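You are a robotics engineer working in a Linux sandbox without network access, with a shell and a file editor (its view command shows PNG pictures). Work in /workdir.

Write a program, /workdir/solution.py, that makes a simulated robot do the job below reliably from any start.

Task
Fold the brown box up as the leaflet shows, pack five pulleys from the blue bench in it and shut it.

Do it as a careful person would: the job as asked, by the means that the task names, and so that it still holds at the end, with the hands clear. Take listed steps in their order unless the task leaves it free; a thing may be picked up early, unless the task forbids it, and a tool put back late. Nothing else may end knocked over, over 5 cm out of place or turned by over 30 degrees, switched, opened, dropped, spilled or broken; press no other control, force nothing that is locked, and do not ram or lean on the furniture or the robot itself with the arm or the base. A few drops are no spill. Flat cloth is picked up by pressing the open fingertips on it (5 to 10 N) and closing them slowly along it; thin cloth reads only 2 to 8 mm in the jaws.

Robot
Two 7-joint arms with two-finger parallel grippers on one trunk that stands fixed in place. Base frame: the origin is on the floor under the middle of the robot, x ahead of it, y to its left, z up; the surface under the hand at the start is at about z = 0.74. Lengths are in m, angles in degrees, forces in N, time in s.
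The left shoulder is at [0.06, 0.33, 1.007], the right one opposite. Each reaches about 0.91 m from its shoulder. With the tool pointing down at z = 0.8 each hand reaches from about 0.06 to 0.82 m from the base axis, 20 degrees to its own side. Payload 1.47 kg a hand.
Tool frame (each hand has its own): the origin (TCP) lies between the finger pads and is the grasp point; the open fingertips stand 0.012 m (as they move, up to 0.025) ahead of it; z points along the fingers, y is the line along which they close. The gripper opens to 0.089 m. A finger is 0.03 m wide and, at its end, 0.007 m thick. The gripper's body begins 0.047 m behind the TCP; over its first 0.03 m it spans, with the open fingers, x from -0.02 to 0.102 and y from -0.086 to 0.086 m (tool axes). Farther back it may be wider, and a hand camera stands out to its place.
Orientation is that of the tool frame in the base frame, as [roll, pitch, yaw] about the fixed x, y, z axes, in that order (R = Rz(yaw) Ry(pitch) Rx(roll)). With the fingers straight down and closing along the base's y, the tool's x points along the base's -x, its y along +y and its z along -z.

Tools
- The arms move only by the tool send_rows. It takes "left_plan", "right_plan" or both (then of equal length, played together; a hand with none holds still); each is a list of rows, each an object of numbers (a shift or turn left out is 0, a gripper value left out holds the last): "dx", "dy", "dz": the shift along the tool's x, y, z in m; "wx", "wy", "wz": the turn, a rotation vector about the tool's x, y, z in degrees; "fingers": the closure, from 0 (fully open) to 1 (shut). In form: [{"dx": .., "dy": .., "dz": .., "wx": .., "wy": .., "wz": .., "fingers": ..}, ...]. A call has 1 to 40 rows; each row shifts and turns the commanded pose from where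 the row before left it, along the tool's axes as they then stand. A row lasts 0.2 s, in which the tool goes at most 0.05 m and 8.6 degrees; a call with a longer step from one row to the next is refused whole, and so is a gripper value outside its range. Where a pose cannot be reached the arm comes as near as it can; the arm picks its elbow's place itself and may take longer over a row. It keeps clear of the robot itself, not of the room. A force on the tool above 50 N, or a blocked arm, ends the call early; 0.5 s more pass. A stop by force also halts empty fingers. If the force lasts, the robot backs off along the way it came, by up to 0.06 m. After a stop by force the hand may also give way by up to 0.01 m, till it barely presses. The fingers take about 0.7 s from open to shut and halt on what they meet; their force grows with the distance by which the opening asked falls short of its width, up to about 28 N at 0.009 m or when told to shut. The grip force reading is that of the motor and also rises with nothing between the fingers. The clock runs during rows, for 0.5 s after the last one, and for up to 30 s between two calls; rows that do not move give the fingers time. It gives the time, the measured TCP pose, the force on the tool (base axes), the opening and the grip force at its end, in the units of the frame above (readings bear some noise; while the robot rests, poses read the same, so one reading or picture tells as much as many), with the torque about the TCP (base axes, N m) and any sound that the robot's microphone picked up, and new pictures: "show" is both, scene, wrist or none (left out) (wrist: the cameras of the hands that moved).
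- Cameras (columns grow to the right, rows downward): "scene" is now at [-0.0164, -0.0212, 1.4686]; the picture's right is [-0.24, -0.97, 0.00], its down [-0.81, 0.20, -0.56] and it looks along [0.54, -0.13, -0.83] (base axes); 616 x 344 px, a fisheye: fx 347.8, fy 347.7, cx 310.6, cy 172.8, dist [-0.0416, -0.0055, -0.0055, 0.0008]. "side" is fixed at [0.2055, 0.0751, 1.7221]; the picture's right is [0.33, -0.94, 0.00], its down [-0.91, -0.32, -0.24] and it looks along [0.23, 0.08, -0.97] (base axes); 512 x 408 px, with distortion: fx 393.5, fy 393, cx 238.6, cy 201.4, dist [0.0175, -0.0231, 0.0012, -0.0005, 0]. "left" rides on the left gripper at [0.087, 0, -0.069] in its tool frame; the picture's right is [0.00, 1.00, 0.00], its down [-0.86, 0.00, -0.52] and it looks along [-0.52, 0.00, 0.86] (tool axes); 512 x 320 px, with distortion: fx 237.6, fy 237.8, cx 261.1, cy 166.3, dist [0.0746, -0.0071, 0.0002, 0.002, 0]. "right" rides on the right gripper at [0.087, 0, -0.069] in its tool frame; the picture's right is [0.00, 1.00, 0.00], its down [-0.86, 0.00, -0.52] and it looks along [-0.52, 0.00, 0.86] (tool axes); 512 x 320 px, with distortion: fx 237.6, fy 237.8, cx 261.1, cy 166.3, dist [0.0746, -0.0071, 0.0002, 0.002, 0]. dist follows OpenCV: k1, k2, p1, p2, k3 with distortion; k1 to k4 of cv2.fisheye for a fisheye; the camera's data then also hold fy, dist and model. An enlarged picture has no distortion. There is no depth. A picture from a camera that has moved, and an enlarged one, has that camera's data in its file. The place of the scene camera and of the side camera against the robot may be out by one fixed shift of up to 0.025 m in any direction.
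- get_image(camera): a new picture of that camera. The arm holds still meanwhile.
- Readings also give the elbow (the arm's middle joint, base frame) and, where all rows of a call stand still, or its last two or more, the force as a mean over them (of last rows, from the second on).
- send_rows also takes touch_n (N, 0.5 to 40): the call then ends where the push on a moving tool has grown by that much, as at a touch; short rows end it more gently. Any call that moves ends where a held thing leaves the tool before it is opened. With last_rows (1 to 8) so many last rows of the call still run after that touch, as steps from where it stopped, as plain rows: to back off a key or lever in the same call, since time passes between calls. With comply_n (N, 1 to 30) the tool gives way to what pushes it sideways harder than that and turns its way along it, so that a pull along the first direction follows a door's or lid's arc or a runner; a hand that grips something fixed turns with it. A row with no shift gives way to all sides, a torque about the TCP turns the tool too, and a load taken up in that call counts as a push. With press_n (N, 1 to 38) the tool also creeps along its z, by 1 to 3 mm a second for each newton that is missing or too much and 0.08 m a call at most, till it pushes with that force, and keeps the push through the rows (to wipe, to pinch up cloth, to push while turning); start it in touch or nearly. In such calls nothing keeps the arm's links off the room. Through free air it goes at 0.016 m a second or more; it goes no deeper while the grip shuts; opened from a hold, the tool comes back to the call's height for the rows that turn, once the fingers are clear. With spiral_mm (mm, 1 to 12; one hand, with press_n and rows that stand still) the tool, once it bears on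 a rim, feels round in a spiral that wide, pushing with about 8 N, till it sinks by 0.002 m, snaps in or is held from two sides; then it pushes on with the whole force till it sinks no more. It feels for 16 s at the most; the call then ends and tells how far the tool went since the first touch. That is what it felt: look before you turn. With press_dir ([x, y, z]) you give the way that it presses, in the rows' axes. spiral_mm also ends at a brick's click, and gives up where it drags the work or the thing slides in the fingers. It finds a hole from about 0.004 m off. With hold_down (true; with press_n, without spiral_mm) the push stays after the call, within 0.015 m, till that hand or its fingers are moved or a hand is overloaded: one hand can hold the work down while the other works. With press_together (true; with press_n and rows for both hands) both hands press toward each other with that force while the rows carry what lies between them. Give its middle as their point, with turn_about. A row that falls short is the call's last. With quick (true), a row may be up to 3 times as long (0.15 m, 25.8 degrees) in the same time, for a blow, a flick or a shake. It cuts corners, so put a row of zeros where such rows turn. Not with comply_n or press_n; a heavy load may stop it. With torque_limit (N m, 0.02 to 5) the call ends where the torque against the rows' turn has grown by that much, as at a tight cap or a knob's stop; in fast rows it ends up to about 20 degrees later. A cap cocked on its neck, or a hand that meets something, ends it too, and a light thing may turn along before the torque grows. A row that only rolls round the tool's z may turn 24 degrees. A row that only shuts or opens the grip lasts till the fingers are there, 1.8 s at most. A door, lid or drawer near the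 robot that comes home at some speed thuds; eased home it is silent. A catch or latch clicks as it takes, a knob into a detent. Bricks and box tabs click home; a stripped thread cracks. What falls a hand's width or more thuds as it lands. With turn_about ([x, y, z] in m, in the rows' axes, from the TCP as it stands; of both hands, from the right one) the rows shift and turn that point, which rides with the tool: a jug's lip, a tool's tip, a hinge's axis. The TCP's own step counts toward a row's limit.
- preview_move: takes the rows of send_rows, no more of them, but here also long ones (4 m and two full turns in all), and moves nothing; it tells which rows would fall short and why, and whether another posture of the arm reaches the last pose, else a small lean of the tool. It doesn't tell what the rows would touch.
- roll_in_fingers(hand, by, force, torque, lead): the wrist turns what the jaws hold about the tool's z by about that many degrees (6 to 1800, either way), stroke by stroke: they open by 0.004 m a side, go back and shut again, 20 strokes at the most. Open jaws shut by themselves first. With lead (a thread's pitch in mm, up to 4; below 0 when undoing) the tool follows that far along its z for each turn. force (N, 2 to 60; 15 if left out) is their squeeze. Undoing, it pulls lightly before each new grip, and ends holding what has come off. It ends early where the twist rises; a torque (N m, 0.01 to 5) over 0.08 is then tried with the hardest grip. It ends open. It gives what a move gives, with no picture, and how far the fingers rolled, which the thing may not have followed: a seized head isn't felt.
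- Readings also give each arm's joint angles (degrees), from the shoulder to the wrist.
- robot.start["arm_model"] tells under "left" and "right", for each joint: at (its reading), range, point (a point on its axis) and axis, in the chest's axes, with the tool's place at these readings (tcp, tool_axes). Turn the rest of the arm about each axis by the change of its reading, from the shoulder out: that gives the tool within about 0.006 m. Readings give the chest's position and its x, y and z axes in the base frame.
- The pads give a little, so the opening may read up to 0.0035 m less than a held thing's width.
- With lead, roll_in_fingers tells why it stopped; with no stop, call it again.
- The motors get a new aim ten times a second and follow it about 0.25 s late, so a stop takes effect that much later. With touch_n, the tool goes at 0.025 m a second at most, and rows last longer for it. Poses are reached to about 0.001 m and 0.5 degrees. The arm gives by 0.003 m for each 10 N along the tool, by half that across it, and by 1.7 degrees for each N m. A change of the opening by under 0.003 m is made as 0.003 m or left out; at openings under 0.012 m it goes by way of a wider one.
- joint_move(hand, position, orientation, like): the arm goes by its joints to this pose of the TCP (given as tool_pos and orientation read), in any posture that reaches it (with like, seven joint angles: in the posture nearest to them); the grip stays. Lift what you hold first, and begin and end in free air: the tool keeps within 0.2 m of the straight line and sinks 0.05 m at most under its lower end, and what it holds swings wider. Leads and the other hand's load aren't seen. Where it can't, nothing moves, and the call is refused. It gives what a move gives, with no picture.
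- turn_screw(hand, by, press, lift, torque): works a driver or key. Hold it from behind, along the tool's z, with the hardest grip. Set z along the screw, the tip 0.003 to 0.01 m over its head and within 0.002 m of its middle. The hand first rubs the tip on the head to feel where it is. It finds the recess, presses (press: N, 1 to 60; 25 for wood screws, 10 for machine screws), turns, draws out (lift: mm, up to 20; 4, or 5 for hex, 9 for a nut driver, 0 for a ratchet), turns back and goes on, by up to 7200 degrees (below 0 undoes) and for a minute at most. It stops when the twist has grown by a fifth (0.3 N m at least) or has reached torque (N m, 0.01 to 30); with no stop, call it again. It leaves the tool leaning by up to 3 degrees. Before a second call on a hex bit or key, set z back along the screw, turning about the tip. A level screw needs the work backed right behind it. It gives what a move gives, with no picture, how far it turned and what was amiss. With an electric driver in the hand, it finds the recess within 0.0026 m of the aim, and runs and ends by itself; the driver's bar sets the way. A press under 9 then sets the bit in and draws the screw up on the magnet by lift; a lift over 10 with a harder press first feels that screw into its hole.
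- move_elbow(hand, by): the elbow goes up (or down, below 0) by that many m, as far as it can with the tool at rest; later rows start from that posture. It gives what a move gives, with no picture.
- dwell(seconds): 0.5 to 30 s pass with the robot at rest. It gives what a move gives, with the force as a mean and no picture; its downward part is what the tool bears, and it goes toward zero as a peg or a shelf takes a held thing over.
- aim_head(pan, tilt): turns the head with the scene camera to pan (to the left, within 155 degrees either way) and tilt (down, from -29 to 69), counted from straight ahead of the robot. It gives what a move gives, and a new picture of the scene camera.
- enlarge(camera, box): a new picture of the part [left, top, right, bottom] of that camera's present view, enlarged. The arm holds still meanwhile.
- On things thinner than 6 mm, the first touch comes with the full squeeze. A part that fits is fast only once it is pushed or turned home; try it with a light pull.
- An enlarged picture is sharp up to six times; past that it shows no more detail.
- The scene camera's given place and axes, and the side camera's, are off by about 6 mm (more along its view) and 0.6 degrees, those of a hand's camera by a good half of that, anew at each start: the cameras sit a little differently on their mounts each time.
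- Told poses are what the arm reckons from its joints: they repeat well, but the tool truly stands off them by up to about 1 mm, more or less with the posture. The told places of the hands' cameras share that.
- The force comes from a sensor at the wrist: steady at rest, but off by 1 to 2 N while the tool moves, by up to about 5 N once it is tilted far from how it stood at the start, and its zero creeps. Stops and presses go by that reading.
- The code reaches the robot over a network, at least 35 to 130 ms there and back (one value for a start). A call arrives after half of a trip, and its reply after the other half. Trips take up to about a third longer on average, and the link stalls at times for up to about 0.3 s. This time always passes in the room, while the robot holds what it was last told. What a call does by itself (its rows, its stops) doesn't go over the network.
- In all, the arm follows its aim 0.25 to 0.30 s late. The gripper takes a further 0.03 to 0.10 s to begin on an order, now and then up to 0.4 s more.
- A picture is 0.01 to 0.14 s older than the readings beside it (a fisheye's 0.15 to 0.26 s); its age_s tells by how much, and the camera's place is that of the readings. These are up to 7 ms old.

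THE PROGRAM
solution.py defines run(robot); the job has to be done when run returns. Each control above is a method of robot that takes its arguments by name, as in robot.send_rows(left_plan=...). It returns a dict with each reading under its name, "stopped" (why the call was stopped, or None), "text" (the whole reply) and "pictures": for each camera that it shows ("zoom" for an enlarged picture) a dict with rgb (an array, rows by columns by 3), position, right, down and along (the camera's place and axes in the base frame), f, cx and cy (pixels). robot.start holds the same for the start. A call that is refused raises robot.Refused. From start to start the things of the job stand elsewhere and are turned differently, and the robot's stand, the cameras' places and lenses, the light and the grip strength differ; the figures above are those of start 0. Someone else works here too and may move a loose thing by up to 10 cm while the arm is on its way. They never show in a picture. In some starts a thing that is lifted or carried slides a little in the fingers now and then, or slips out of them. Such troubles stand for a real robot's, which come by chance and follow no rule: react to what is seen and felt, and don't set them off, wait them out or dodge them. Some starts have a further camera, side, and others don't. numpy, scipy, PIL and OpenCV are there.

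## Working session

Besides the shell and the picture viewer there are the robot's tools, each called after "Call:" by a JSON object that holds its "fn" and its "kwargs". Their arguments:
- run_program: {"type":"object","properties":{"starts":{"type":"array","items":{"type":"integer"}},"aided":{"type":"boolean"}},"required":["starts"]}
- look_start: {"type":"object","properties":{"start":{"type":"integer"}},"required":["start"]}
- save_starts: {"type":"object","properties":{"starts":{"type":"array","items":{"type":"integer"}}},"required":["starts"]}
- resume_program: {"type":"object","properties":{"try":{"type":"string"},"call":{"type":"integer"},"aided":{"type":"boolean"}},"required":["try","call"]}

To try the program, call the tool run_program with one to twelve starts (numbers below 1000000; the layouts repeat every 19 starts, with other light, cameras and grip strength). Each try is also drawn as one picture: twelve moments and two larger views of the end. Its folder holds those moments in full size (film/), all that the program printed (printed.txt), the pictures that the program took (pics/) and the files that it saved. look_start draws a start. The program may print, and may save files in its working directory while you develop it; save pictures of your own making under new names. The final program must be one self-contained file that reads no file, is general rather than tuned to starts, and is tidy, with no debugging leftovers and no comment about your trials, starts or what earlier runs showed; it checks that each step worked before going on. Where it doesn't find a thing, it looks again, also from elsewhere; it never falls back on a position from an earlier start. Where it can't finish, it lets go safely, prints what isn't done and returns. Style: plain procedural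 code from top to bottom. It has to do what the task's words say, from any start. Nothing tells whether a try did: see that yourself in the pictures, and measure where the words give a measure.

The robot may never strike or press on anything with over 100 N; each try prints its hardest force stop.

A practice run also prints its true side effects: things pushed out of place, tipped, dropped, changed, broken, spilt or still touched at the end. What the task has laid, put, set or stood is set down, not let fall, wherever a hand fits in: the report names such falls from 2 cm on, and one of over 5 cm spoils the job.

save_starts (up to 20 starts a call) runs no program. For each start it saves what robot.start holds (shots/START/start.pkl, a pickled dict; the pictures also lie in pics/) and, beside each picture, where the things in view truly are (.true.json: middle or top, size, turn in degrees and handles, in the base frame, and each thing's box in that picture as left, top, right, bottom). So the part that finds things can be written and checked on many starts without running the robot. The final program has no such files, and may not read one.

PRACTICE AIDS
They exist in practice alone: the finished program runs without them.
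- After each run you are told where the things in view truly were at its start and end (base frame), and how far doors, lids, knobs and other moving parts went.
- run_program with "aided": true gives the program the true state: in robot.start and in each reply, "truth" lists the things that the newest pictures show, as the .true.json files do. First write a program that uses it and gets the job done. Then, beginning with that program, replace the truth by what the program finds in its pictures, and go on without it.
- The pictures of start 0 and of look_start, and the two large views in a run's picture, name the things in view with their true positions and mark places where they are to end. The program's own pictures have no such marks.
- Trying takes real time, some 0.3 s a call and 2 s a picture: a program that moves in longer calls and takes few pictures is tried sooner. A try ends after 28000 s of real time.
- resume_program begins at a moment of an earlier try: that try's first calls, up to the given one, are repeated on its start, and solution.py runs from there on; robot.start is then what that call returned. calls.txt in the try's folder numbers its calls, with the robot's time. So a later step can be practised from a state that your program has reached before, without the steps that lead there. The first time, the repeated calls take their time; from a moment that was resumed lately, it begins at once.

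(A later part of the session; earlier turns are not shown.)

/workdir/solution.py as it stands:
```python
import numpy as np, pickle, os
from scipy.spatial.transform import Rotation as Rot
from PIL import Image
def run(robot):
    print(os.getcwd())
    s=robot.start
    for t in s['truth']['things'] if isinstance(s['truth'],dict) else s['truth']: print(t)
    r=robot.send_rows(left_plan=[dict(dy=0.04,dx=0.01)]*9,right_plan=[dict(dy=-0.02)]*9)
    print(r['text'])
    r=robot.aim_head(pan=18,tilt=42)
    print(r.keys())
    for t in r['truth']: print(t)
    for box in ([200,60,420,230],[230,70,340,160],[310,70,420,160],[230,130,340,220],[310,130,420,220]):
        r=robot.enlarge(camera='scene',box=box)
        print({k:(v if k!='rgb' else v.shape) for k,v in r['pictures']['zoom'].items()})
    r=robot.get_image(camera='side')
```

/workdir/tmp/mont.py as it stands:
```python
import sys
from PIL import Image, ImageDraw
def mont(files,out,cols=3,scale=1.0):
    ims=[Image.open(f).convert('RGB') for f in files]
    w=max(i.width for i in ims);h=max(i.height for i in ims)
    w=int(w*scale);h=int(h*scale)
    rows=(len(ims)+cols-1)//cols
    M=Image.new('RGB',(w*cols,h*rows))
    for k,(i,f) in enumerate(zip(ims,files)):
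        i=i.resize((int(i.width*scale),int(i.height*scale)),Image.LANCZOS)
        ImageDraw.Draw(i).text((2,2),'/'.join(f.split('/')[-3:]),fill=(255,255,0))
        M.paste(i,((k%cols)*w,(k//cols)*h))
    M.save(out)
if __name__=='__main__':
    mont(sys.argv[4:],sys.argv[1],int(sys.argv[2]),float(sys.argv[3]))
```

Call:
{"fn": "run_program", "kwargs": {"starts": [0], "aided": true}}

```text
start 0: the program ran to its end; ended at 5 s after 8 calls; force stops 0; side effects: none; picture: runs/002_start0/film.png
truly, at the start (base frame, m): brown box middle [0.485, 0.201, 0.741], turned 1.0 degrees; pulley middle [0.38, -0.144, 0.749], turned -88.0 degrees; brown box inside top [0.485, 0.203, 0.743], turned 1.0 degrees; pulley middle [0.361, -0.007, 0.749], turned -87.0 degrees; pulley middle [0.502, -0.148, 0.749], turned -13.0 degrees; pulley middle [0.45, -0.025, 0.749], turned -40.0 degrees; pulley middle [0.542, -0.063, 0.749], turned 5.0 degrees; brown box left side middle [0.369, 0.2, 0.741], turned to 0.0 degrees (shut 90.0, open 0.0); brown box inner wall middle [0.487, 0.026, 0.741], turned to 0.0 degrees (shut 90.0, open 0.0); brown box left front ear middle [0.371, 0.077, 0.741], turned to -0.0 degrees (shut 90.0, open 0.0); brown box front wall middle [0.486, 0.081, 0.741], turned to -0.0 degrees (shut 90.0, open 0.0); brown box left back ear middle [0.368, 0.32, 0.741], turned to 0.0 degrees (shut 90.0, open 0.0); brown box back wall middle [0.483, 0.322, 0.741], turned to -0.0 degrees (shut 90.0, open 0.0); brown box wall top middle [0.487, 0.053, 0.741], turned to -0.0 degrees (shut 90.0, open 0.0); brown box right side middle [0.601, 0.203, 0.741], turned to 0.0 degrees (shut 90.0, open 0.0); brown box right front ear middle [0.602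, 0.08, 0.741], turned to -0.0 degrees (shut 90.0, open 0.0)
truly, at the end (base frame, m): brown box middle [0.485, 0.201, 0.741], turned 1.0 degrees; pulley middle [0.38, -0.144, 0.749], turned -88.0 degrees; brown box inside top [0.485, 0.203, 0.743], turned 1.0 degrees; pulley middle [0.361, -0.007, 0.749], turned -87.0 degrees; pulley middle [0.502, -0.148, 0.749], turned -13.0 degrees; pulley middle [0.45, -0.025, 0.749], turned -40.0 degrees; pulley middle [0.542, -0.063, 0.749], turned 5.0 degrees; brown box left lid wing middle [0.376, 0.44, 0.741], turned to 0.0 degrees (shut 90.0, open 0.0); brown box lid flap middle [0.481, 0.549, 0.741], turned to 0.0 degrees (shut 90.0, open 0.0); brown box lid middle [0.482, 0.438, 0.741], turned to 0.0 degrees (shut 90.0, open 0.0); brown box left back ear middle [0.368, 0.32, 0.741], turned to 0.0 degrees (shut 90.0, open 0.0); brown box back wall middle [0.483, 0.322, 0.741], turned to -0.0 degrees (shut 90.0, open 0.0); brown box right lid wing middle [0.588, 0.442, 0.741], turned to 0.0 degrees (shut 90.0, open 0.0); brown box inner wall middle [0.487, 0.026, 0.741], turned to 0.0 degrees (shut 90.0, open 0.0); brown box wall top middle [0.487, 0.053, 0.741], turned to -0.0 degrees (shut 90.0, open 0.0); top jaw middle [0.521, -0.67, 0.76], turned -5.0 degrees
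truly, parts that move: brown box left side turns from 90 (shut) to 0 (open) degrees: 0 at the start, 0 to 0 on the way, 0 at the end; brown box inner wall turns from 90 (shut) to 0 (open) degrees: 0 at the start, 0 to 0 on the way, 0 at the end; brown box left front ear turns from 90 (shut) to 0 (open) degrees: -0 at the start, -0 to -0 on the way, -0 at the end; brown box front wall turns from 90 (shut) to 0 (open) degrees: -0 at the start, -0 to -0 on the way, -0 at the end; brown box left back ear turns from 90 (shut) to 0 (open) degrees: 0 at the start, 0 to 0 on the way, 0 at the end; brown box back wall turns from 90 (shut) to 0 (open) degrees: -0 at the start, -0 to -0 on the way, -0 at the end; brown box wall top turns from 90 (shut) to 0 (open) degrees: -0 at the start, -0 to -0 on the way, -0 at the end; brown box right side turns from 90 (shut) to 0 (open) degrees: 0 at the start, 0 to 0 on the way, 0 at the end
ame': 'brown box left back ear', 'centre': [0.368, 0.32, 0.741], 'handles': [[0.377, 0.341, 0.741]], 'moves': 'turns', 'axis': [1.0, 0.01, 0.0], 'pivot': [0.367, 0.293, 0.741], 'now': 0.0, 'shut_open': [90.0, 0.0]}
{'name': 'brown box back wall', 'centre': [0.483, 0.322, 0.741], 'moves': 'turns', 'axis': [1.0, 0.01, 0.0], 'pivot': [0.484, 0.298, 0.741], 'now': -0.0, 'shut_open': [90.0, 0.0]}
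{'name': 'brown box right lid wing', 'centre': [0.588, 0.442, 0.741], 'handles': [[0.601, 0.453, 0.741]], 'moves': 'turns', 'axis': [0.01, -1.0, 0.0], 'pivot': [0.569, 0.439, 0.741], 'now': 0.0, 'shut_open': [90.0, 0.0]}
{'name': 'brown box inner wall', 'centre': [0.487, 0.026, 0.741], 'handles': [[0.487, 0.011, 0.741]], 'moves': 'turns', 'axis': [-1.0, -0.01, 0.0], 'pivot': [0.487, 0.05, 0.741], 'now': 0.0, 'shut_open': [90.0, 0.0]}
{'name': 'brown box wall top', 'centre': [0.487, 0.053, 0.741], 'moves': 'turns', 'axis': [-1.0, -0.01, 0.0], 'pivot': [0.487, 0.057, 0.741], 'now': -0.0, 'shut_open': [90.0, 0.0]}
{'name': 'top jaw', 'centre': [0.521, -0.67, 0.76], 'size': [0.063, 0.03, 0.04], 'yaw': -5.0, 'tilt': 0, 'foot_top_z': [0.74, 0.78]}
{'position': array([-7.0000e-04,  3.2900e-02,  1.4927e+00]), 'right': array([ 0.3087, -0.9512,  0.    ]), 'down': array([-0.6366, -0.2066, -0.743 ]), 'along': array([ 0.7067,  0.2293, -0.6693]), 'f': 897.1, 'cx': 309.6, 'cy': 388.4, 'age_s': 0.23, 'rgb': (616, 616, 3)}
{'position': array([-7.0000e-04,  3.2900e-02,  1.4927e+00]), 'right': array([ 0.3087, -0.9512,  0.    ]), 'down': array([-0.6366, -0.2066, -0.743 ]), 'along': array([ 0.7067,  0.2294, -0.6693]), 'f': 1853.2, 'cx': 453.5, 'cy': 631.5, 'age_s': 0.25, 'rgb': (616, 616, 3)}
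{'position': array([-7.0000e-04,  3.2900e-02,  1.4927e+00]), 'right': array([ 0.3087, -0.9512,  0.    ]), 'down': array([-0.6366, -0.2066, -0.743 ]), 'along': array([ 0.7067,  0.2294, -0.6693]), 'f': 1809.4, 'cx': 3.0, 'cy': 629.2, 'age_s': 0.246, 'rgb': (616, 616, 3)}
{'position': array([-7.0000e-04,  3.2900e-02,  1.4927e+00]), 'right': array([ 0.3087, -0.9512,  0.    ]), 'down': array([-0.6366, -0.2066, -0.743 ]), 'along': array([ 0.7067,  0.2294, -0.6693]), 'f': 1904.4, 'cx': 453.3, 'cy': 295.5, 'age_s': 0.232, 'rgb': (616, 616, 3)}
{'position': array([-7.0000e-04,  3.2900e-02,  1.4927e+00]), 'right': array([ 0.3087, -0.9512,  0.    ]), 'down': array([-0.6366, -0.2066, -0.743 ]), 'along': array([ 0.7067,  0.2294, -0.6693]), 'f': 1860.7, 'cx': 3.2, 'cy': 295.4, 'age_s': 0.229, 'rgb': (616, 616, 3)}
```

```bash
cd /workdir; ls -R runs; cat runs/002_start0/calls.txt; head -c 3000 runs/002_start0/printed.txt; python3 tmp/mont.py tmp/m.png 3 1 runs/002_start0/pics/*.png
```

```text
runs:
002_start0

runs/002_start0:
calls.txt
film
film.png
pics
printed.txt
solution.py

runs/002_start0/film:
00_0s.png
01_0s.png
02_0s.png
03_5s.png
04_5s.png
05_5s.png
06_5s.png
07_5s.png
08_5s.png
09_5s.png
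10_5s.png
11_5s.png

runs/002_start0/pics:
000_left.json
000_left.png
000_right.json
000_right.png
000_scene.json
000_scene.png
000_side.json
000_side.png
002_scene.json
002_scene.png
003_zoom.json
003_zoom.png
004_zoom.json
004_zoom.png
005_zoom.json
005_zoom.png
006_zoom.json
006_zoom.png
007_zoom.json
007_zoom.png
008_side.json
008_side.png
1 3.2 s send_rows
2 4.7 s aim_head
3 4.8 s enlarge
4 4.9 s enlarge
5 5.0 s enlarge
6 5.2 s enlarge
7 5.3 s enlarge
8 5.4 s get_image
/workdir/runs/002_start0
{'name': 'brown box', 'centre': [0.485, 0.201, 0.741], 'size': [0.183, 0.193, 0.003], 'yaw': 1.0, 'tilt': 0, 'foot_top_z': [0.74, 0.743]}
{'name': 'pulley', 'centre': [0.38, -0.144, 0.749], 'size': [0.05, 0.05, 0.018], 'yaw': -88.0, 'tilt': 0, 'foot_top_z': [0.74, 0.758]}
{'name': 'brown box inside', 'top': [0.485, 0.203, 0.743], 'size': [0.156, 0.156], 'yaw': 1.0}
{'name': 'pulley', 'centre': [0.361, -0.007, 0.749], 'size': [0.05, 0.05, 0.018], 'yaw': -87.0, 'tilt': 0, 'foot_top_z': [0.74, 0.758]}
{'name': 'pulley', 'centre': [0.502, -0.148, 0.749], 'size': [0.05, 0.05, 0.018], 'yaw': -13.0, 'tilt': 0, 'foot_top_z': [0.74, 0.758]}
{'name': 'pulley', 'centre': [0.45, -0.025, 0.749], 'size': [0.05, 0.05, 0.018], 'yaw': -40.0, 'tilt': 0, 'foot_top_z': [0.74, 0.758]}
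{'name': 'pulley', 'centre': [0.542, -0.063, 0.749], 'size': [0.05, 0.05, 0.018], 'yaw': 5.0, 'tilt': 0, 'foot_top_z': [0.74, 0.758]}
{'name': 'brown box left side', 'centre': [0.369, 0.2, 0.741], 'moves': 'turns', 'axis': [-0.01, 1.0, 0.0], 'pivot': [0.393, 0.2, 0.741], 'now': 0.0, 'shut_open': [90.0, 0.0]}
{'name': 'brown box inner wall', 'centre': [0.487, 0.026, 0.741], 'handles': [[0.487, 0.011, 0.741]], 'moves': 'turns', 'axis': [-1.0, -0.01, 0.0], 'pivot': [0.487, 0.05, 0.741], 'now': 0.0, 'shut_open': [90.0, 0.0]}
{'name': 'brown box left front ear', 'centre': [0.371, 0.077, 0.741], 'handles': [[0.381, 0.055, 0.741]], 'moves': 'turns', 'axis': [-1.0, -0.01, 0.0], 'pivot': [0.37, 0.107, 0.741], 'now': -0.0, 'shut_open': [90.0, 0.0]}
{'name': 'brown box front wall', 'centre': [0.486, 0.081, 0.741], 'moves': 'turns', 'axis': [-1.0, -0.01, 0.0], 'pivot': [0.486, 0.105, 0.741], 'now': -0.0, 'shut_open': [90.0, 0.0]}
{'name': 'brown box left back ear', 'centre': [0.368, 0.32, 0.741], 'handles': [[0.377, 0.341, 0.741]], 'moves': 'turns', 'axis': [1.0, 0.01, 0.0], 'pivot': [0.367, 0.293, 0.741], 'now': 0.0, 'shut_open': [90.0, 0.0]}
{'name': 'brown box back wall', 'centre': [0.483, 0.322, 0.741], 'moves': 'turns', 'axis': [1.0, 0.01, 0.0], 'pivot': [0.484, 0.298, 0.741], 'now': -0.0, 'shut_open': [90.0, 0.0]}
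{'name': 'brown box wall top', 'centre': [0.487, 0.053, 0.741], 'moves': 'turns', 'axis': [-1.0, -0.01, 0.0], 'pivot': [0.487, 0.057, 0.741], 'now': -0.0, 'shut_open': [90.0, 0.0]}
{'name': 'brown box right side', 'centre': [0.601, 0.203, 0.741], 'moves': 'turns', 'axis': [0.01, -1.0, 0.0], 'pivot': [0.576, 0.202, 0.741], 'now': 0.0, 'shut_open': [90.0, 0.0]}
{'name': 'brown box right front ear', 'centre': [0.602, 0.08, 0.741], 'handles': [[0.598, 0.058, 0.741]], 'moves': 'turns', 'axis': [-1.0, -0.01, 0.0], 'pivot': [0.602, 0.11, 0.741], 'now': -0.0, 'shut_open': [90.0, 0.0]}
time_s: 3.2
left_tool_pos: [0.3319, 0.5513, 1.0178]
left_orientation: [180.0, 0.0, 179.9]
left_wrist_force: [-0.2, 0.1, -0.2]
left_ft_torque: [-0.02, -0.03, -0.01]
left_finger_gap: 0.0887
left_grip_force: 0.0
left_joint angles: [49.8, -67.4, -54.0, 127.5, -49.6, 101.3, -171.2]
left_elb
```

View /workdir/tmp/m.png

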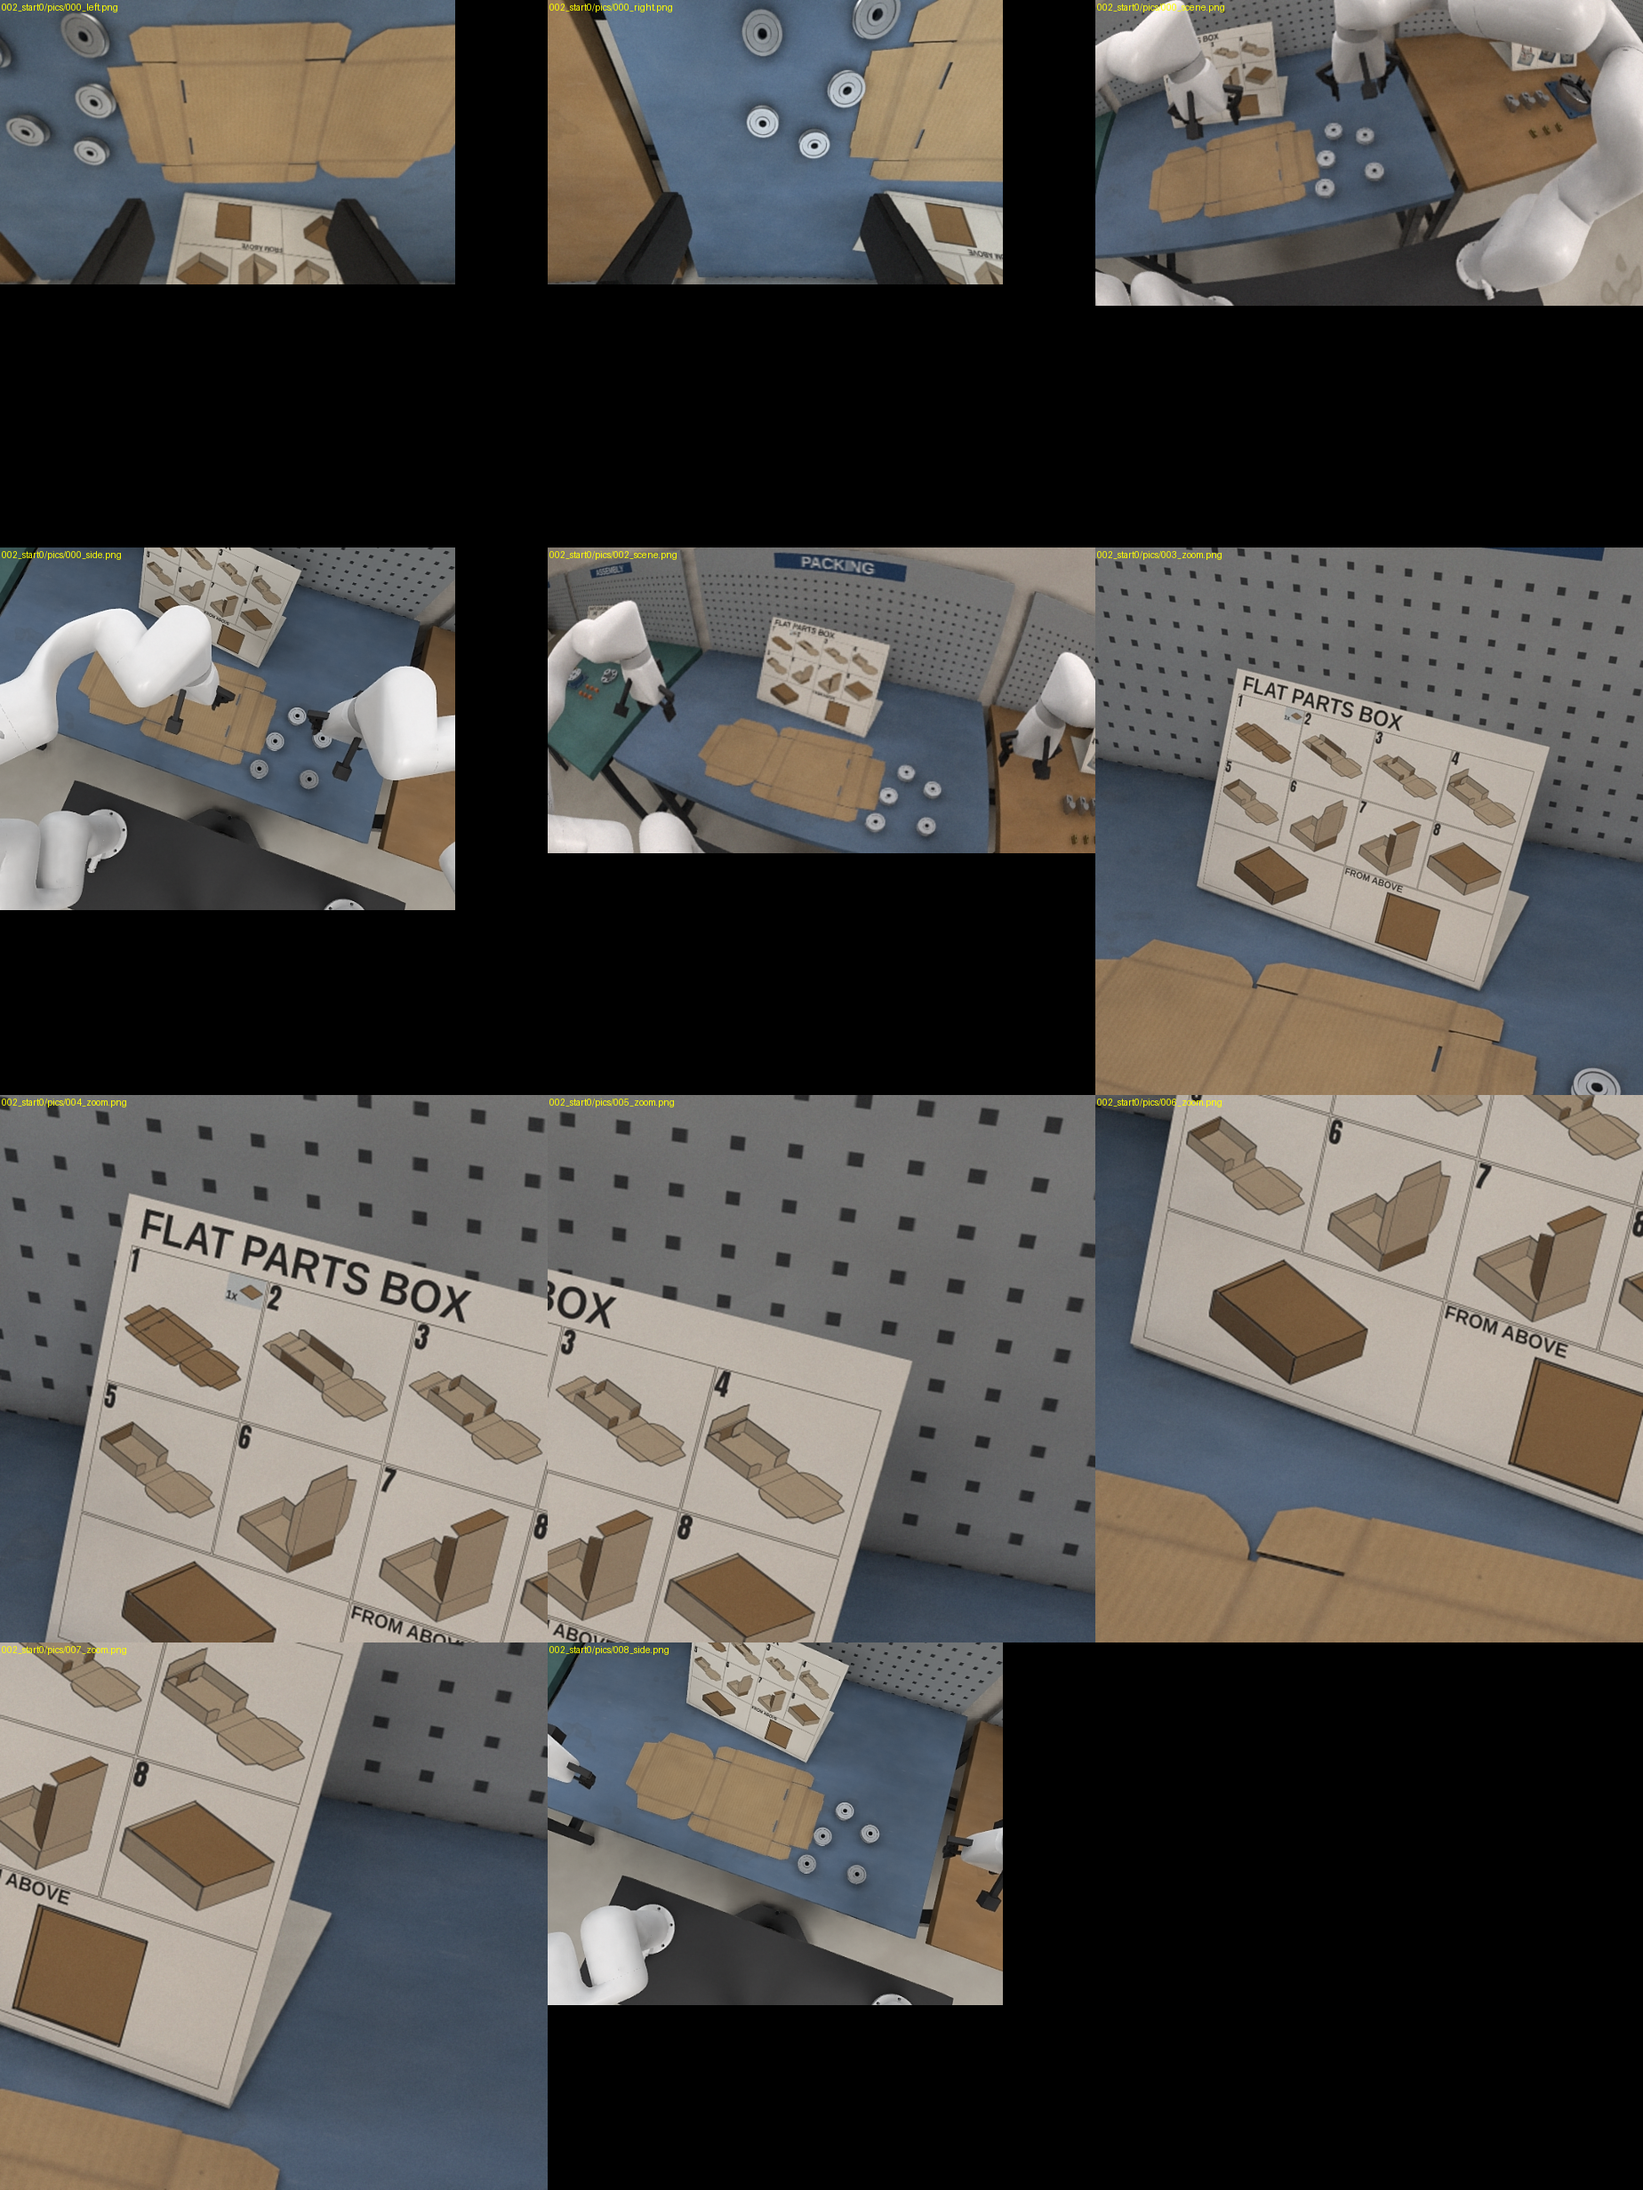

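```bash
cd /workdir; python3 -c "import mujoco" ; which gcc g++ cc; python3 --version; python3 -c "import matplotlib" ; mkdir -p dev
cat > dev/lib0.py <<'E'
import numpy as np, pickle, os, math
from scipy.spatial.transform import Rotation as Rot
np.set_printoptions(precision=4,suppress=True,linewidth=200)
class S: pass
def rpy(o): return Rot.from_euler('xyz',o,degrees=True).as_matrix()
def Rz(a): return Rot.from_euler('z',a,degrees=True).as_matrix()
def Ry(a): return Rot.from_euler('y',a,degrees=True).as_matrix()
def Rx(a): return Rot.from_euler('x',a,degrees=True).as_matrix()
DOWN=np.diag([-1.,1,-1])
def init(robot):
    S.robot=robot; S.r=robot.start; S.truth={}; upd(robot.start)
def upd(r):
    S.r=r
    for t in r.get('truth',[]) or []:
        S.truth[t['name'].replace('brown box ','')]=t
    return r
def pose(h):
    return np.array(S.r[h+'_tool_pos']),rpy(S.r[h+'_orientation'])
def seg_n(p0,R0,p1,R1,step,ang):
    return max(1,int(math.ceil(np.linalg.norm(p1-p0)/step-1e-6)),int(math.ceil(np.degrees(Rot.from_matrix(R0.T@R1).magnitude())/ang-1e-6)))
def rows_to(p,R,targets,ns):
    rows=[]
    for (p1,R1,f),n in zip(targets,ns):
        w=Rot.from_matrix(R.T@R1).as_rotvec()/n; d=(p1-p)/n
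        for i in range(n):
            dl=R.T@d; wd=np.degrees(w)
            row=dict(dx=dl[0],dy=dl[1],dz=dl[2],wx=wd[0],wy=wd[1],wz=wd[2])
            if f is not None: row['fingers']=f
            rows.append({k:float(v) for k,v in row.items()})
            R=R@Rot.from_rotvec(w).as_matrix(); p=p+d
    return rows
def go(left=None,right=None,step=0.04,ang=8,**kw):
    T={h:t for h,t in (('left',left),('right',right)) if t}
    n=len(next(iter(T.values())))
    ns=[1]*n
    for h,t in T.items():
        p,R=pose(h)
        for i,(p1,R1,f) in enumerate(t):
            ns[i]=max(ns[i],seg_n(p,R,np.array(p1),R1,step,ang)); p,R=np.array(p1),R1
    rows={h+'_plan':rows_to(*pose(h),[(np.array(a,float),b,c) for a,b,c in t],ns) for h,t in T.items()}
    for k in range(0,sum(ns),40):
        r=upd(S.robot.send_rows(**{h:v[k:k+40] for h,v in rows.items()},**kw))
        if r['stopped']:
            print('STOP',r['stopped']);break
    return r
def st(tag=''):
    r=S.r
    print(tag,'t',r['time_s'],*[f"{h[0]} {r[h+'_tool_pos']} {r[h+'_orientation']} F{r[h+'_wrist_force']} g{r[h+'_finger_gap']}" for h in ('left','right')])
def angles(tag=''):
    print(tag,{k:t['now'] for k,t in S.truth.items() if 'now' in t},S.truth['brown box']['centre'],S.truth['brown box']['yaw'])
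E
cat > dev/e1.py <<'E'
def run(robot):
    init(robot)
    Rc=DOWN@Ry(31.1)
    print(Rc@np.array([-0.517,0,0.856]))
    cam=np.array([0.087,0,-0.069])
    go(right=[([0.4,-0.3,1.05],DOWN,0)])
    for y in (0.08,0.2,0.33,0.47):
        go(left=[(np.array([0.47,y,1.0])-Rc@cam,Rc,0)])
        st()
        upd(robot.get_image(camera='left'))
        upd(robot.enlarge(camera='left',box=[140,40,380,280]))
    for k,t in S.truth.items(): print(t)
    # gripper views
    go(left=[([0.35,0.35,1.1],DOWN,0)])
    Rl=np.array([[0,0,1],[1,0,0],[0,-1,0]],float).T
    Rl=np.column_stack([[0,0,1],[-1,0,0],[0,-1,0]]).astype(float)
    Rl[:,1]=np.cross(Rl[:,2],Rl[:,0])
    Rl=Rl@Ry(31.1)
    go(left=[(np.array([0.4,0.25,1.05])-Rl@cam,Rl,0)])
    st()
    for yaw in (0,90):
      for f in (0,0.5,1):
        go(right=[([0.4,-0.05,1.0],Rz(yaw)@DOWN,f)]*5)
        st()
        upd(robot.enlarge(camera='left',box=[161,56,361,256]))
E
cat dev/lib0.py dev/e1.py > solution.py
```

```text
Python 3.13.15
which: no gcc in (/usr/local/sbin:/usr/local/bin:/usr/sbin:/usr/bin:/sbin:/bin)
which: no g++ in (/usr/local/sbin:/usr/local/bin:/usr/sbin:/usr/bin:/sbin:/bin)
which: no cc in (/usr/local/sbin:/usr/local/bin:/usr/sbin:/usr/bin:/sbin:/bin)
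Traceback (most recent call last):
  File "<string>", line 1, in <module>
    import matplotlib
ModuleNotFoundError: No module named 'matplotlib'
```

Call:
{"fn": "run_program", "kwargs": {"starts": [0], "aided": true}}

```text
start 0: the program crashed; ended at 4 s after 4 calls; force stops 0; side effects: none; picture: runs/003_start0/film.png
truly, at the start (base frame, m): brown box middle [0.485, 0.201, 0.741], turned 1.0 degrees; pulley middle [0.38, -0.144, 0.749], turned -88.0 degrees; brown box inside top [0.485, 0.203, 0.743], turned 1.0 degrees; pulley middle [0.361, -0.007, 0.749], turned -87.0 degrees; pulley middle [0.502, -0.148, 0.749], turned -13.0 degrees; pulley middle [0.45, -0.025, 0.749], turned -40.0 degrees; pulley middle [0.542, -0.063, 0.749], turned 5.0 degrees; brown box left side middle [0.369, 0.2, 0.741], turned to 0.0 degrees (shut 90.0, open 0.0); brown box inner wall middle [0.487, 0.026, 0.741], turned to 0.0 degrees (shut 90.0, open 0.0); brown box left front ear middle [0.371, 0.077, 0.741], turned to -0.0 degrees (shut 90.0, open 0.0); brown box front wall middle [0.486, 0.081, 0.741], turned to -0.0 degrees (shut 90.0, open 0.0); brown box left back ear middle [0.368, 0.32, 0.741], turned to 0.0 degrees (shut 90.0, open 0.0); brown box back wall middle [0.483, 0.322, 0.741], turned to -0.0 degrees (shut 90.0, open 0.0); brown box wall top middle [0.487, 0.053, 0.741], turned to -0.0 degrees (shut 90.0, open 0.0); brown box right side middle [0.601, 0.203, 0.741], turned to 0.0 degrees (shut 90.0, open 0.0); brown box right front ear middle [0.602, 0.08, 0.741], turned to -0.0 degrees (shut 90.0, open 0.0)
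truly, at the end (base frame, m): brown box middle [0.485, 0.201, 0.741], turned 1.0 degrees; pulley middle [0.38, -0.144, 0.749], turned -88.0 degrees; brown box inside top [0.485, 0.203, 0.743], turned 1.0 degrees; pulley middle [0.361, -0.007, 0.749], turned -87.0 degrees; pulley middle [0.502, -0.148, 0.749], turned -13.0 degrees; pulley middle [0.45, -0.025, 0.749], turned -40.0 degrees; pulley middle [0.542, -0.063, 0.749], turned 5.0 degrees; brown box front wall middle [0.486, 0.081, 0.741], turned to -0.0 degrees (shut 90.0, open 0.0); brown box wall top middle [0.487, 0.053, 0.741], turned to -0.0 degrees (shut 90.0, open 0.0); brown box inner wall middle [0.487, 0.026, 0.741], turned to 0.0 degrees (shut 90.0, open 0.0); brown box right front ear middle [0.602, 0.08, 0.741], turned to -0.0 degrees (shut 90.0, open 0.0); brown box left front ear middle [0.371, 0.077, 0.741], turned to -0.0 degrees (shut 90.0, open 0.0); brown box right side middle [0.601, 0.203, 0.741], turned to 0.0 degrees (shut 90.0, open 0.0); brown box left side middle [0.369, 0.2, 0.741], turned to 0.0 degrees (shut 90.0, open 0.0); brown box back wall middle [0.483, 0.322, 0.741], turned to -0.0 degrees (shut 90.0, open 0.0); brown box right back ear middle [0.599, 0.323, 0.741], turned to 0.0 degrees (shut 90.0, open 0.0)
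truly, parts that move: brown box left side turns from 90 (shut) to 0 (open) degrees: 0 at the start, 0 to 0 on the way, 0 at the end; brown box inner wall turns from 90 (shut) to 0 (open) degrees: 0 at the start, 0 to 0 on the way, 0 at the end; brown box left front ear turns from 90 (shut) to 0 (open) degrees: -0 at the start, -0 to -0 on the way, -0 at the end; brown box front wall turns from 90 (shut) to 0 (open) degrees: -0 at the start, -0 to -0 on the way, -0 at the end; brown box left back ear turns from 90 (shut) to 0 (open) degrees: 0 at the start, 0 to 0 on the way, 0 at the end; brown box back wall turns from 90 (shut) to 0 (open) degrees: -0 at the start, -0 to -0 on the way, -0 at the end; brown box wall top turns from 90 (shut) to 0 (open) degrees: -0 at the start, -0 to -0 on the way, -0 at the end; brown box right side turns from 90 (shut) to 0 (open) degrees: 0 at the start, 0 to 0 on the way, 0 at the end
[ 0.0005  0.     -1.    ]
 t 4.0 l [0.5089, 0.0803, 0.8959] [179.9, -31.1, 180.0] F[-0.7, -0.1, -0.7] g0.0887 r [0.3998, -0.2992, 1.0503] [180.0, 0.0, -180.0] F[0.1, 0.3, 0.3] g0.0887
Traceback (most recent call last):
  File "solution.py", line 58, in run
    go(left=[(np.array([0.47,y,1.0])-Rc@cam,Rc,0)])
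    ~~^^^^^^^^^^^^^^^^^^^^^^^^^^^^^^^^^^^^^^^^^^^^^
  File "solution.py", line 37, in go
    p,R=pose(h)
        ~~~~^^^
  File "solution.py", line 18, in pose
    return np.array(S.r[h+'_tool_pos']),rpy(S.r[h+'_orientation'])
                    ~~~^^^^^^^^^^^^^^^
KeyError: 'left_tool_pos'
```

```bash
cd /workdir; sed -i 's/^    S.r=r$/    S.r={**S.r,**r}/' dev/lib0.py; cat dev/lib0.py dev/e1.py > solution.py
```

```text
(no output)
```

Call:
{"fn": "run_program", "kwargs": {"starts": [0], "aided": true}}

```text
start 0: the program ran to its end; ended at 34 s after 27 calls; force stops 0; side effects: none; picture: runs/004_start0/film.png
truly, at the start (base frame, m): brown box middle [0.485, 0.201, 0.741], turned 1.0 degrees; pulley middle [0.38, -0.144, 0.749], turned -88.0 degrees; brown box inside top [0.485, 0.203, 0.743], turned 1.0 degrees; pulley middle [0.361, -0.007, 0.749], turned -87.0 degrees; pulley middle [0.502, -0.148, 0.749], turned -13.0 degrees; pulley middle [0.45, -0.025, 0.749], turned -40.0 degrees; pulley middle [0.542, -0.063, 0.749], turned 5.0 degrees; brown box left side middle [0.369, 0.2, 0.741], turned to 0.0 degrees (shut 90.0, open 0.0); brown box inner wall middle [0.487, 0.026, 0.741], turned to 0.0 degrees (shut 90.0, open 0.0); brown box left front ear middle [0.371, 0.077, 0.741], turned to -0.0 degrees (shut 90.0, open 0.0); brown box front wall middle [0.486, 0.081, 0.741], turned to -0.0 degrees (shut 90.0, open 0.0); brown box left back ear middle [0.368, 0.32, 0.741], turned to 0.0 degrees (shut 90.0, open 0.0); brown box back wall middle [0.483, 0.322, 0.741], turned to -0.0 degrees (shut 90.0, open 0.0); brown box wall top middle [0.487, 0.053, 0.741], turned to -0.0 degrees (shut 90.0, open 0.0); brown box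 right side middle [0.601, 0.203, 0.741], turned to 0.0 degrees (shut 90.0, open 0.0); brown box right front ear middle [0.602, 0.08, 0.741], turned to -0.0 degrees (shut 90.0, open 0.0)
truly, at the end (base frame, m): brown box middle [0.485, 0.201, 0.741], turned 1.0 degrees; pulley middle [0.38, -0.144, 0.749], turned -88.0 degrees; brown box inside top [0.485, 0.203, 0.743], turned 1.0 degrees; pulley middle [0.361, -0.007, 0.749], turned -87.0 degrees; pulley middle [0.502, -0.148, 0.749], turned -13.0 degrees; pulley middle [0.45, -0.025, 0.749], turned -40.0 degrees; pulley middle [0.542, -0.063, 0.749], turned 5.0 degrees; brown box left side middle [0.369, 0.2, 0.741], turned to 0.0 degrees (shut 90.0, open 0.0); brown box left front ear middle [0.371, 0.077, 0.741], turned to -0.0 degrees (shut 90.0, open 0.0); brown box inner wall middle [0.487, 0.026, 0.741], turned to 0.0 degrees (shut 90.0, open 0.0); brown box front wall middle [0.486, 0.081, 0.741], turned to -0.0 degrees (shut 90.0, open 0.0); brown box wall top middle [0.487, 0.053, 0.741], turned to -0.0 degrees (shut 90.0, open 0.0); brown box left back ear middle [0.368, 0.32, 0.741], turned to 0.0 degrees (shut 90.0, open 0.0); brown box back wall middle [0.483, 0.322, 0.741], turned to -0.0 degrees (shut 90.0, open 0.0); brown box right side middle [0.601, 0.203, 0.741], turned to 0.0 degrees (shut 90.0, open 0.0); brown box right front ear middle [0.602, 0.08, 0.741], turned to -0.0 degrees (shut 90.0, open 0.0)
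truly, parts that move: brown box left side turns from 90 (shut) to 0 (open) degrees: 0 at the start, 0 to 0 on the way, 0 at the end; brown box inner wall turns from 90 (shut) to 0 (open) degrees: 0 at the start, 0 to 0 on the way, 0 at the end; brown box left front ear turns from 90 (shut) to 0 (open) degrees: -0 at the start, -0 to -0 on the way, -0 at the end; brown box front wall turns from 90 (shut) to 0 (open) degrees: -0 at the start, -0 to -0 on the way, -0 at the end; brown box left back ear turns from 90 (shut) to 0 (open) degrees: 0 at the start, 0 to 0 on the way, 0 at the end; brown box back wall turns from 90 (shut) to 0 (open) degrees: -0 at the start, -0 to -0 on the way, -0 at the end; brown box wall top turns from 90 (shut) to 0 (open) degrees: -0 at the start, -0 to -0 on the way, -0 at the end; brown box right side turns from 90 (shut) to 0 (open) degrees: 0 at the start, 0 to 0 on the way, 0 at the end
': [90.0, 0.0]}
{'name': 'brown box right front ear', 'centre': [0.602, 0.08, 0.741], 'handles': [[0.598, 0.058, 0.741]], 'moves': 'turns', 'axis': [-1.0, -0.01, 0.0], 'pivot': [0.602, 0.11, 0.741], 'now': -0.0, 'shut_open': [90.0, 0.0]}
{'name': 'brown box right back ear', 'centre': [0.599, 0.323, 0.741], 'handles': [[0.594, 0.343, 0.741]], 'moves': 'turns', 'axis': [1.0, 0.01, 0.0], 'pivot': [0.6, 0.296, 0.741], 'now': 0.0, 'shut_open': [90.0, 0.0]}
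{'name': 'brown box lid', 'centre': [0.482, 0.438, 0.741], 'moves': 'turns', 'axis': [1.0, 0.01, 0.0], 'pivot': [0.483, 0.346, 0.741], 'now': 0.0, 'shut_open': [90.0, 0.0]}
{'name': 'brown box right lid wing', 'centre': [0.588, 0.442, 0.741], 'handles': [[0.601, 0.453, 0.741]], 'moves': 'turns', 'axis': [0.01, -1.0, 0.0], 'pivot': [0.569, 0.439, 0.741], 'now': 0.0, 'shut_open': [90.0, 0.0]}
{'name': 'brown box left lid wing', 'centre': [0.376, 0.44, 0.741], 'handles': [[0.363, 0.45, 0.741]], 'moves': 'turns', 'axis': [-0.01, 1.0, 0.0], 'pivot': [0.395, 0.437, 0.741], 'now': 0.0, 'shut_open': [90.0, 0.0]}
{'name': 'brown box lid flap', 'centre': [0.481, 0.549, 0.741], 'handles': [[0.48, 0.561, 0.741]], 'moves': 'turns', 'axis': [1.0, 0.01, 0.0], 'pivot': [0.481, 0.529, 0.741], 'now': 0.0, 'shut_open': [90.0, 0.0]}
{'name': 'leaflet', 'centre': [0.779, 0.279, 0.873], 'size': [0.42, 0.193, 0.265], 'yaw': -99.0, 'tilt': 0, 'foot_top_z': [0.74, 1.005]}
 t 17.6 l [0.4002, 0.1478, 1.0106] [-0.3, -59.0, 89.9] F[1.5, -0.4, -0.5] g0.0887 r [0.4001, -0.2996, 1.0503] [180.0, 0.0, -180.0] F[0.0, 0.4, -0.1] g0.0887
 t 21.3 l [0.4001, 0.1476, 1.0105] [-0.3, -59.0, 89.9] F[1.3, -0.1, -0.7] g0.0887 r [0.4001, -0.0507, 0.9996] [180.0, 0.0, -180.0] F[0.1, 0.0, 0.0] g0.0887
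 t 23.6 l [0.4001, 0.1476, 1.0106] [-0.3, -59.0, 89.9] F[1.4, 0.0, -0.8] g0.0887 r [0.3998, -0.0498, 1.0008] [180.0, 0.0, -180.0] F[0.2, 0.3, -0.4] g0.0447
 t 25.8 l [0.4001, 0.1476, 1.0106] [-0.3, -59.0, 89.9] F[1.1, 0.0, -0.9] g0.0887 r [0.3998, -0.0504, 0.9996] [180.0, 0.0, -180.0] F[0.2, 0.1, -0.2] g0.0
 t 30.1 l [0.4002, 0.147, 1.0107] [-0.3, -59.0, 89.9] F[1.3, -0.4, -0.9] g0.0887 r [0.4, -0.0504, 0.9993] [179.9, 0.2, -90.2] F[0.0, 0.2, -0.1] g0.0887
 t 31.9 l [0.4002, 0.147, 1.0106] [-0.3, -59.0, 89.9] F[1.3, -0.3, -1.0] g0.0887 r [0.4003, -0.05, 0.9998] [-180.0, -0.2, -89.7] F[0.1, 0.1, -0.1] g0.0447
 t 33.6 l [0.4002, 0.147, 1.0107] [-0.3, -59.0, 89.9] F[1.2, -0.3, -1.1] g0.0887 r [0.3993, -0.0498, 1.0011] [180.0, -0.2, -90.2] F[0.2, 0.2, -0.2] g0.0
```

```bash
cd /workdir; ls runs/004_start0/pics/*.png; python3 tmp/mont.py tmp/m.png 4 0.8 runs/004_start0/pics/*zoom.png; grep -v "^{" runs/004_start0/printed.txt | head -8
```

```text
runs/004_start0/pics/000_left.png
runs/004_start0/pics/000_right.png
runs/004_start0/pics/000_scene.png
runs/004_start0/pics/000_side.png
runs/004_start0/pics/003_left.png
runs/004_start0/pics/004_zoom.png
runs/004_start0/pics/007_left.png
runs/004_start0/pics/008_zoom.png
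runs/004_start0/pics/010_left.png
runs/004_start0/pics/011_zoom.png
runs/004_start0/pics/013_left.png
runs/004_start0/pics/014_zoom.png
runs/004_start0/pics/020_zoom.png
runs/004_start0/pics/023_zoom.png
runs/004_start0/pics/025_zoom.png
runs/004_start0/pics/028_zoom.png
runs/004_start0/pics/030_zoom.png
runs/004_start0/pics/032_zoom.png
[ 0.0005  0.     -1.    ]
 t 4.0 l [0.5089, 0.0803, 0.8959] [179.9, -31.1, 180.0] F[-0.7, -0.1, -0.7] g0.0887 r [0.3998, -0.2992, 1.0503] [180.0, 0.0, -180.0] F[0.1, 0.3, 0.3] g0.0887
 t 6.3 l [0.5088, 0.1983, 0.8956] [-180.0, -31.0, -179.9] F[-0.5, -0.1, -1.1] g0.0887 r [0.4, -0.2994, 1.0502] [180.0, 0.0, -180.0] F[-0.2, 0.1, 0.0] g0.0887
 t 8.1 l [0.509, 0.3306, 0.896] [179.9, -31.0, -179.9] F[-0.9, -0.1, -0.7] g0.0887 r [0.4, -0.2991, 1.0502] [180.0, 0.0, -180.0] F[0.1, 0.1, 0.0] g0.0887
 t 10.0 l [0.5091, 0.4709, 0.8954] [179.9, -31.0, -179.8] F[-0.8, 0.1, -1.1] g0.0887 r [0.4001, -0.2989, 1.0502] [180.0, 0.0, -180.0] F[0.0, 0.1, -0.4] g0.0887
 t 17.6 l [0.4002, 0.1478, 1.0106] [-0.3, -59.0, 89.9] F[1.5, -0.4, -0.5] g0.0887 r [0.4001, -0.2996, 1.0503] [180.0, 0.0, -180.0] F[0.0, 0.4, -0.1] g0.0887
 t 21.3 l [0.4001, 0.1476, 1.0105] [-0.3, -59.0, 89.9] F[1.3, -0.1, -0.7] g0.0887 r [0.4001, -0.0507, 0.9996] [180.0, 0.0, -180.0] F[0.1, 0.0, 0.0] g0.0887
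 t 23.6 l [0.4001, 0.1476, 1.0106] [-0.3, -59.0, 89.9] F[1.4, 0.0, -0.8] g0.0887 r [0.3998, -0.0498, 1.0008] [180.0, 0.0, -180.0] F[0.2, 0.3, -0.4] g0.0447
```

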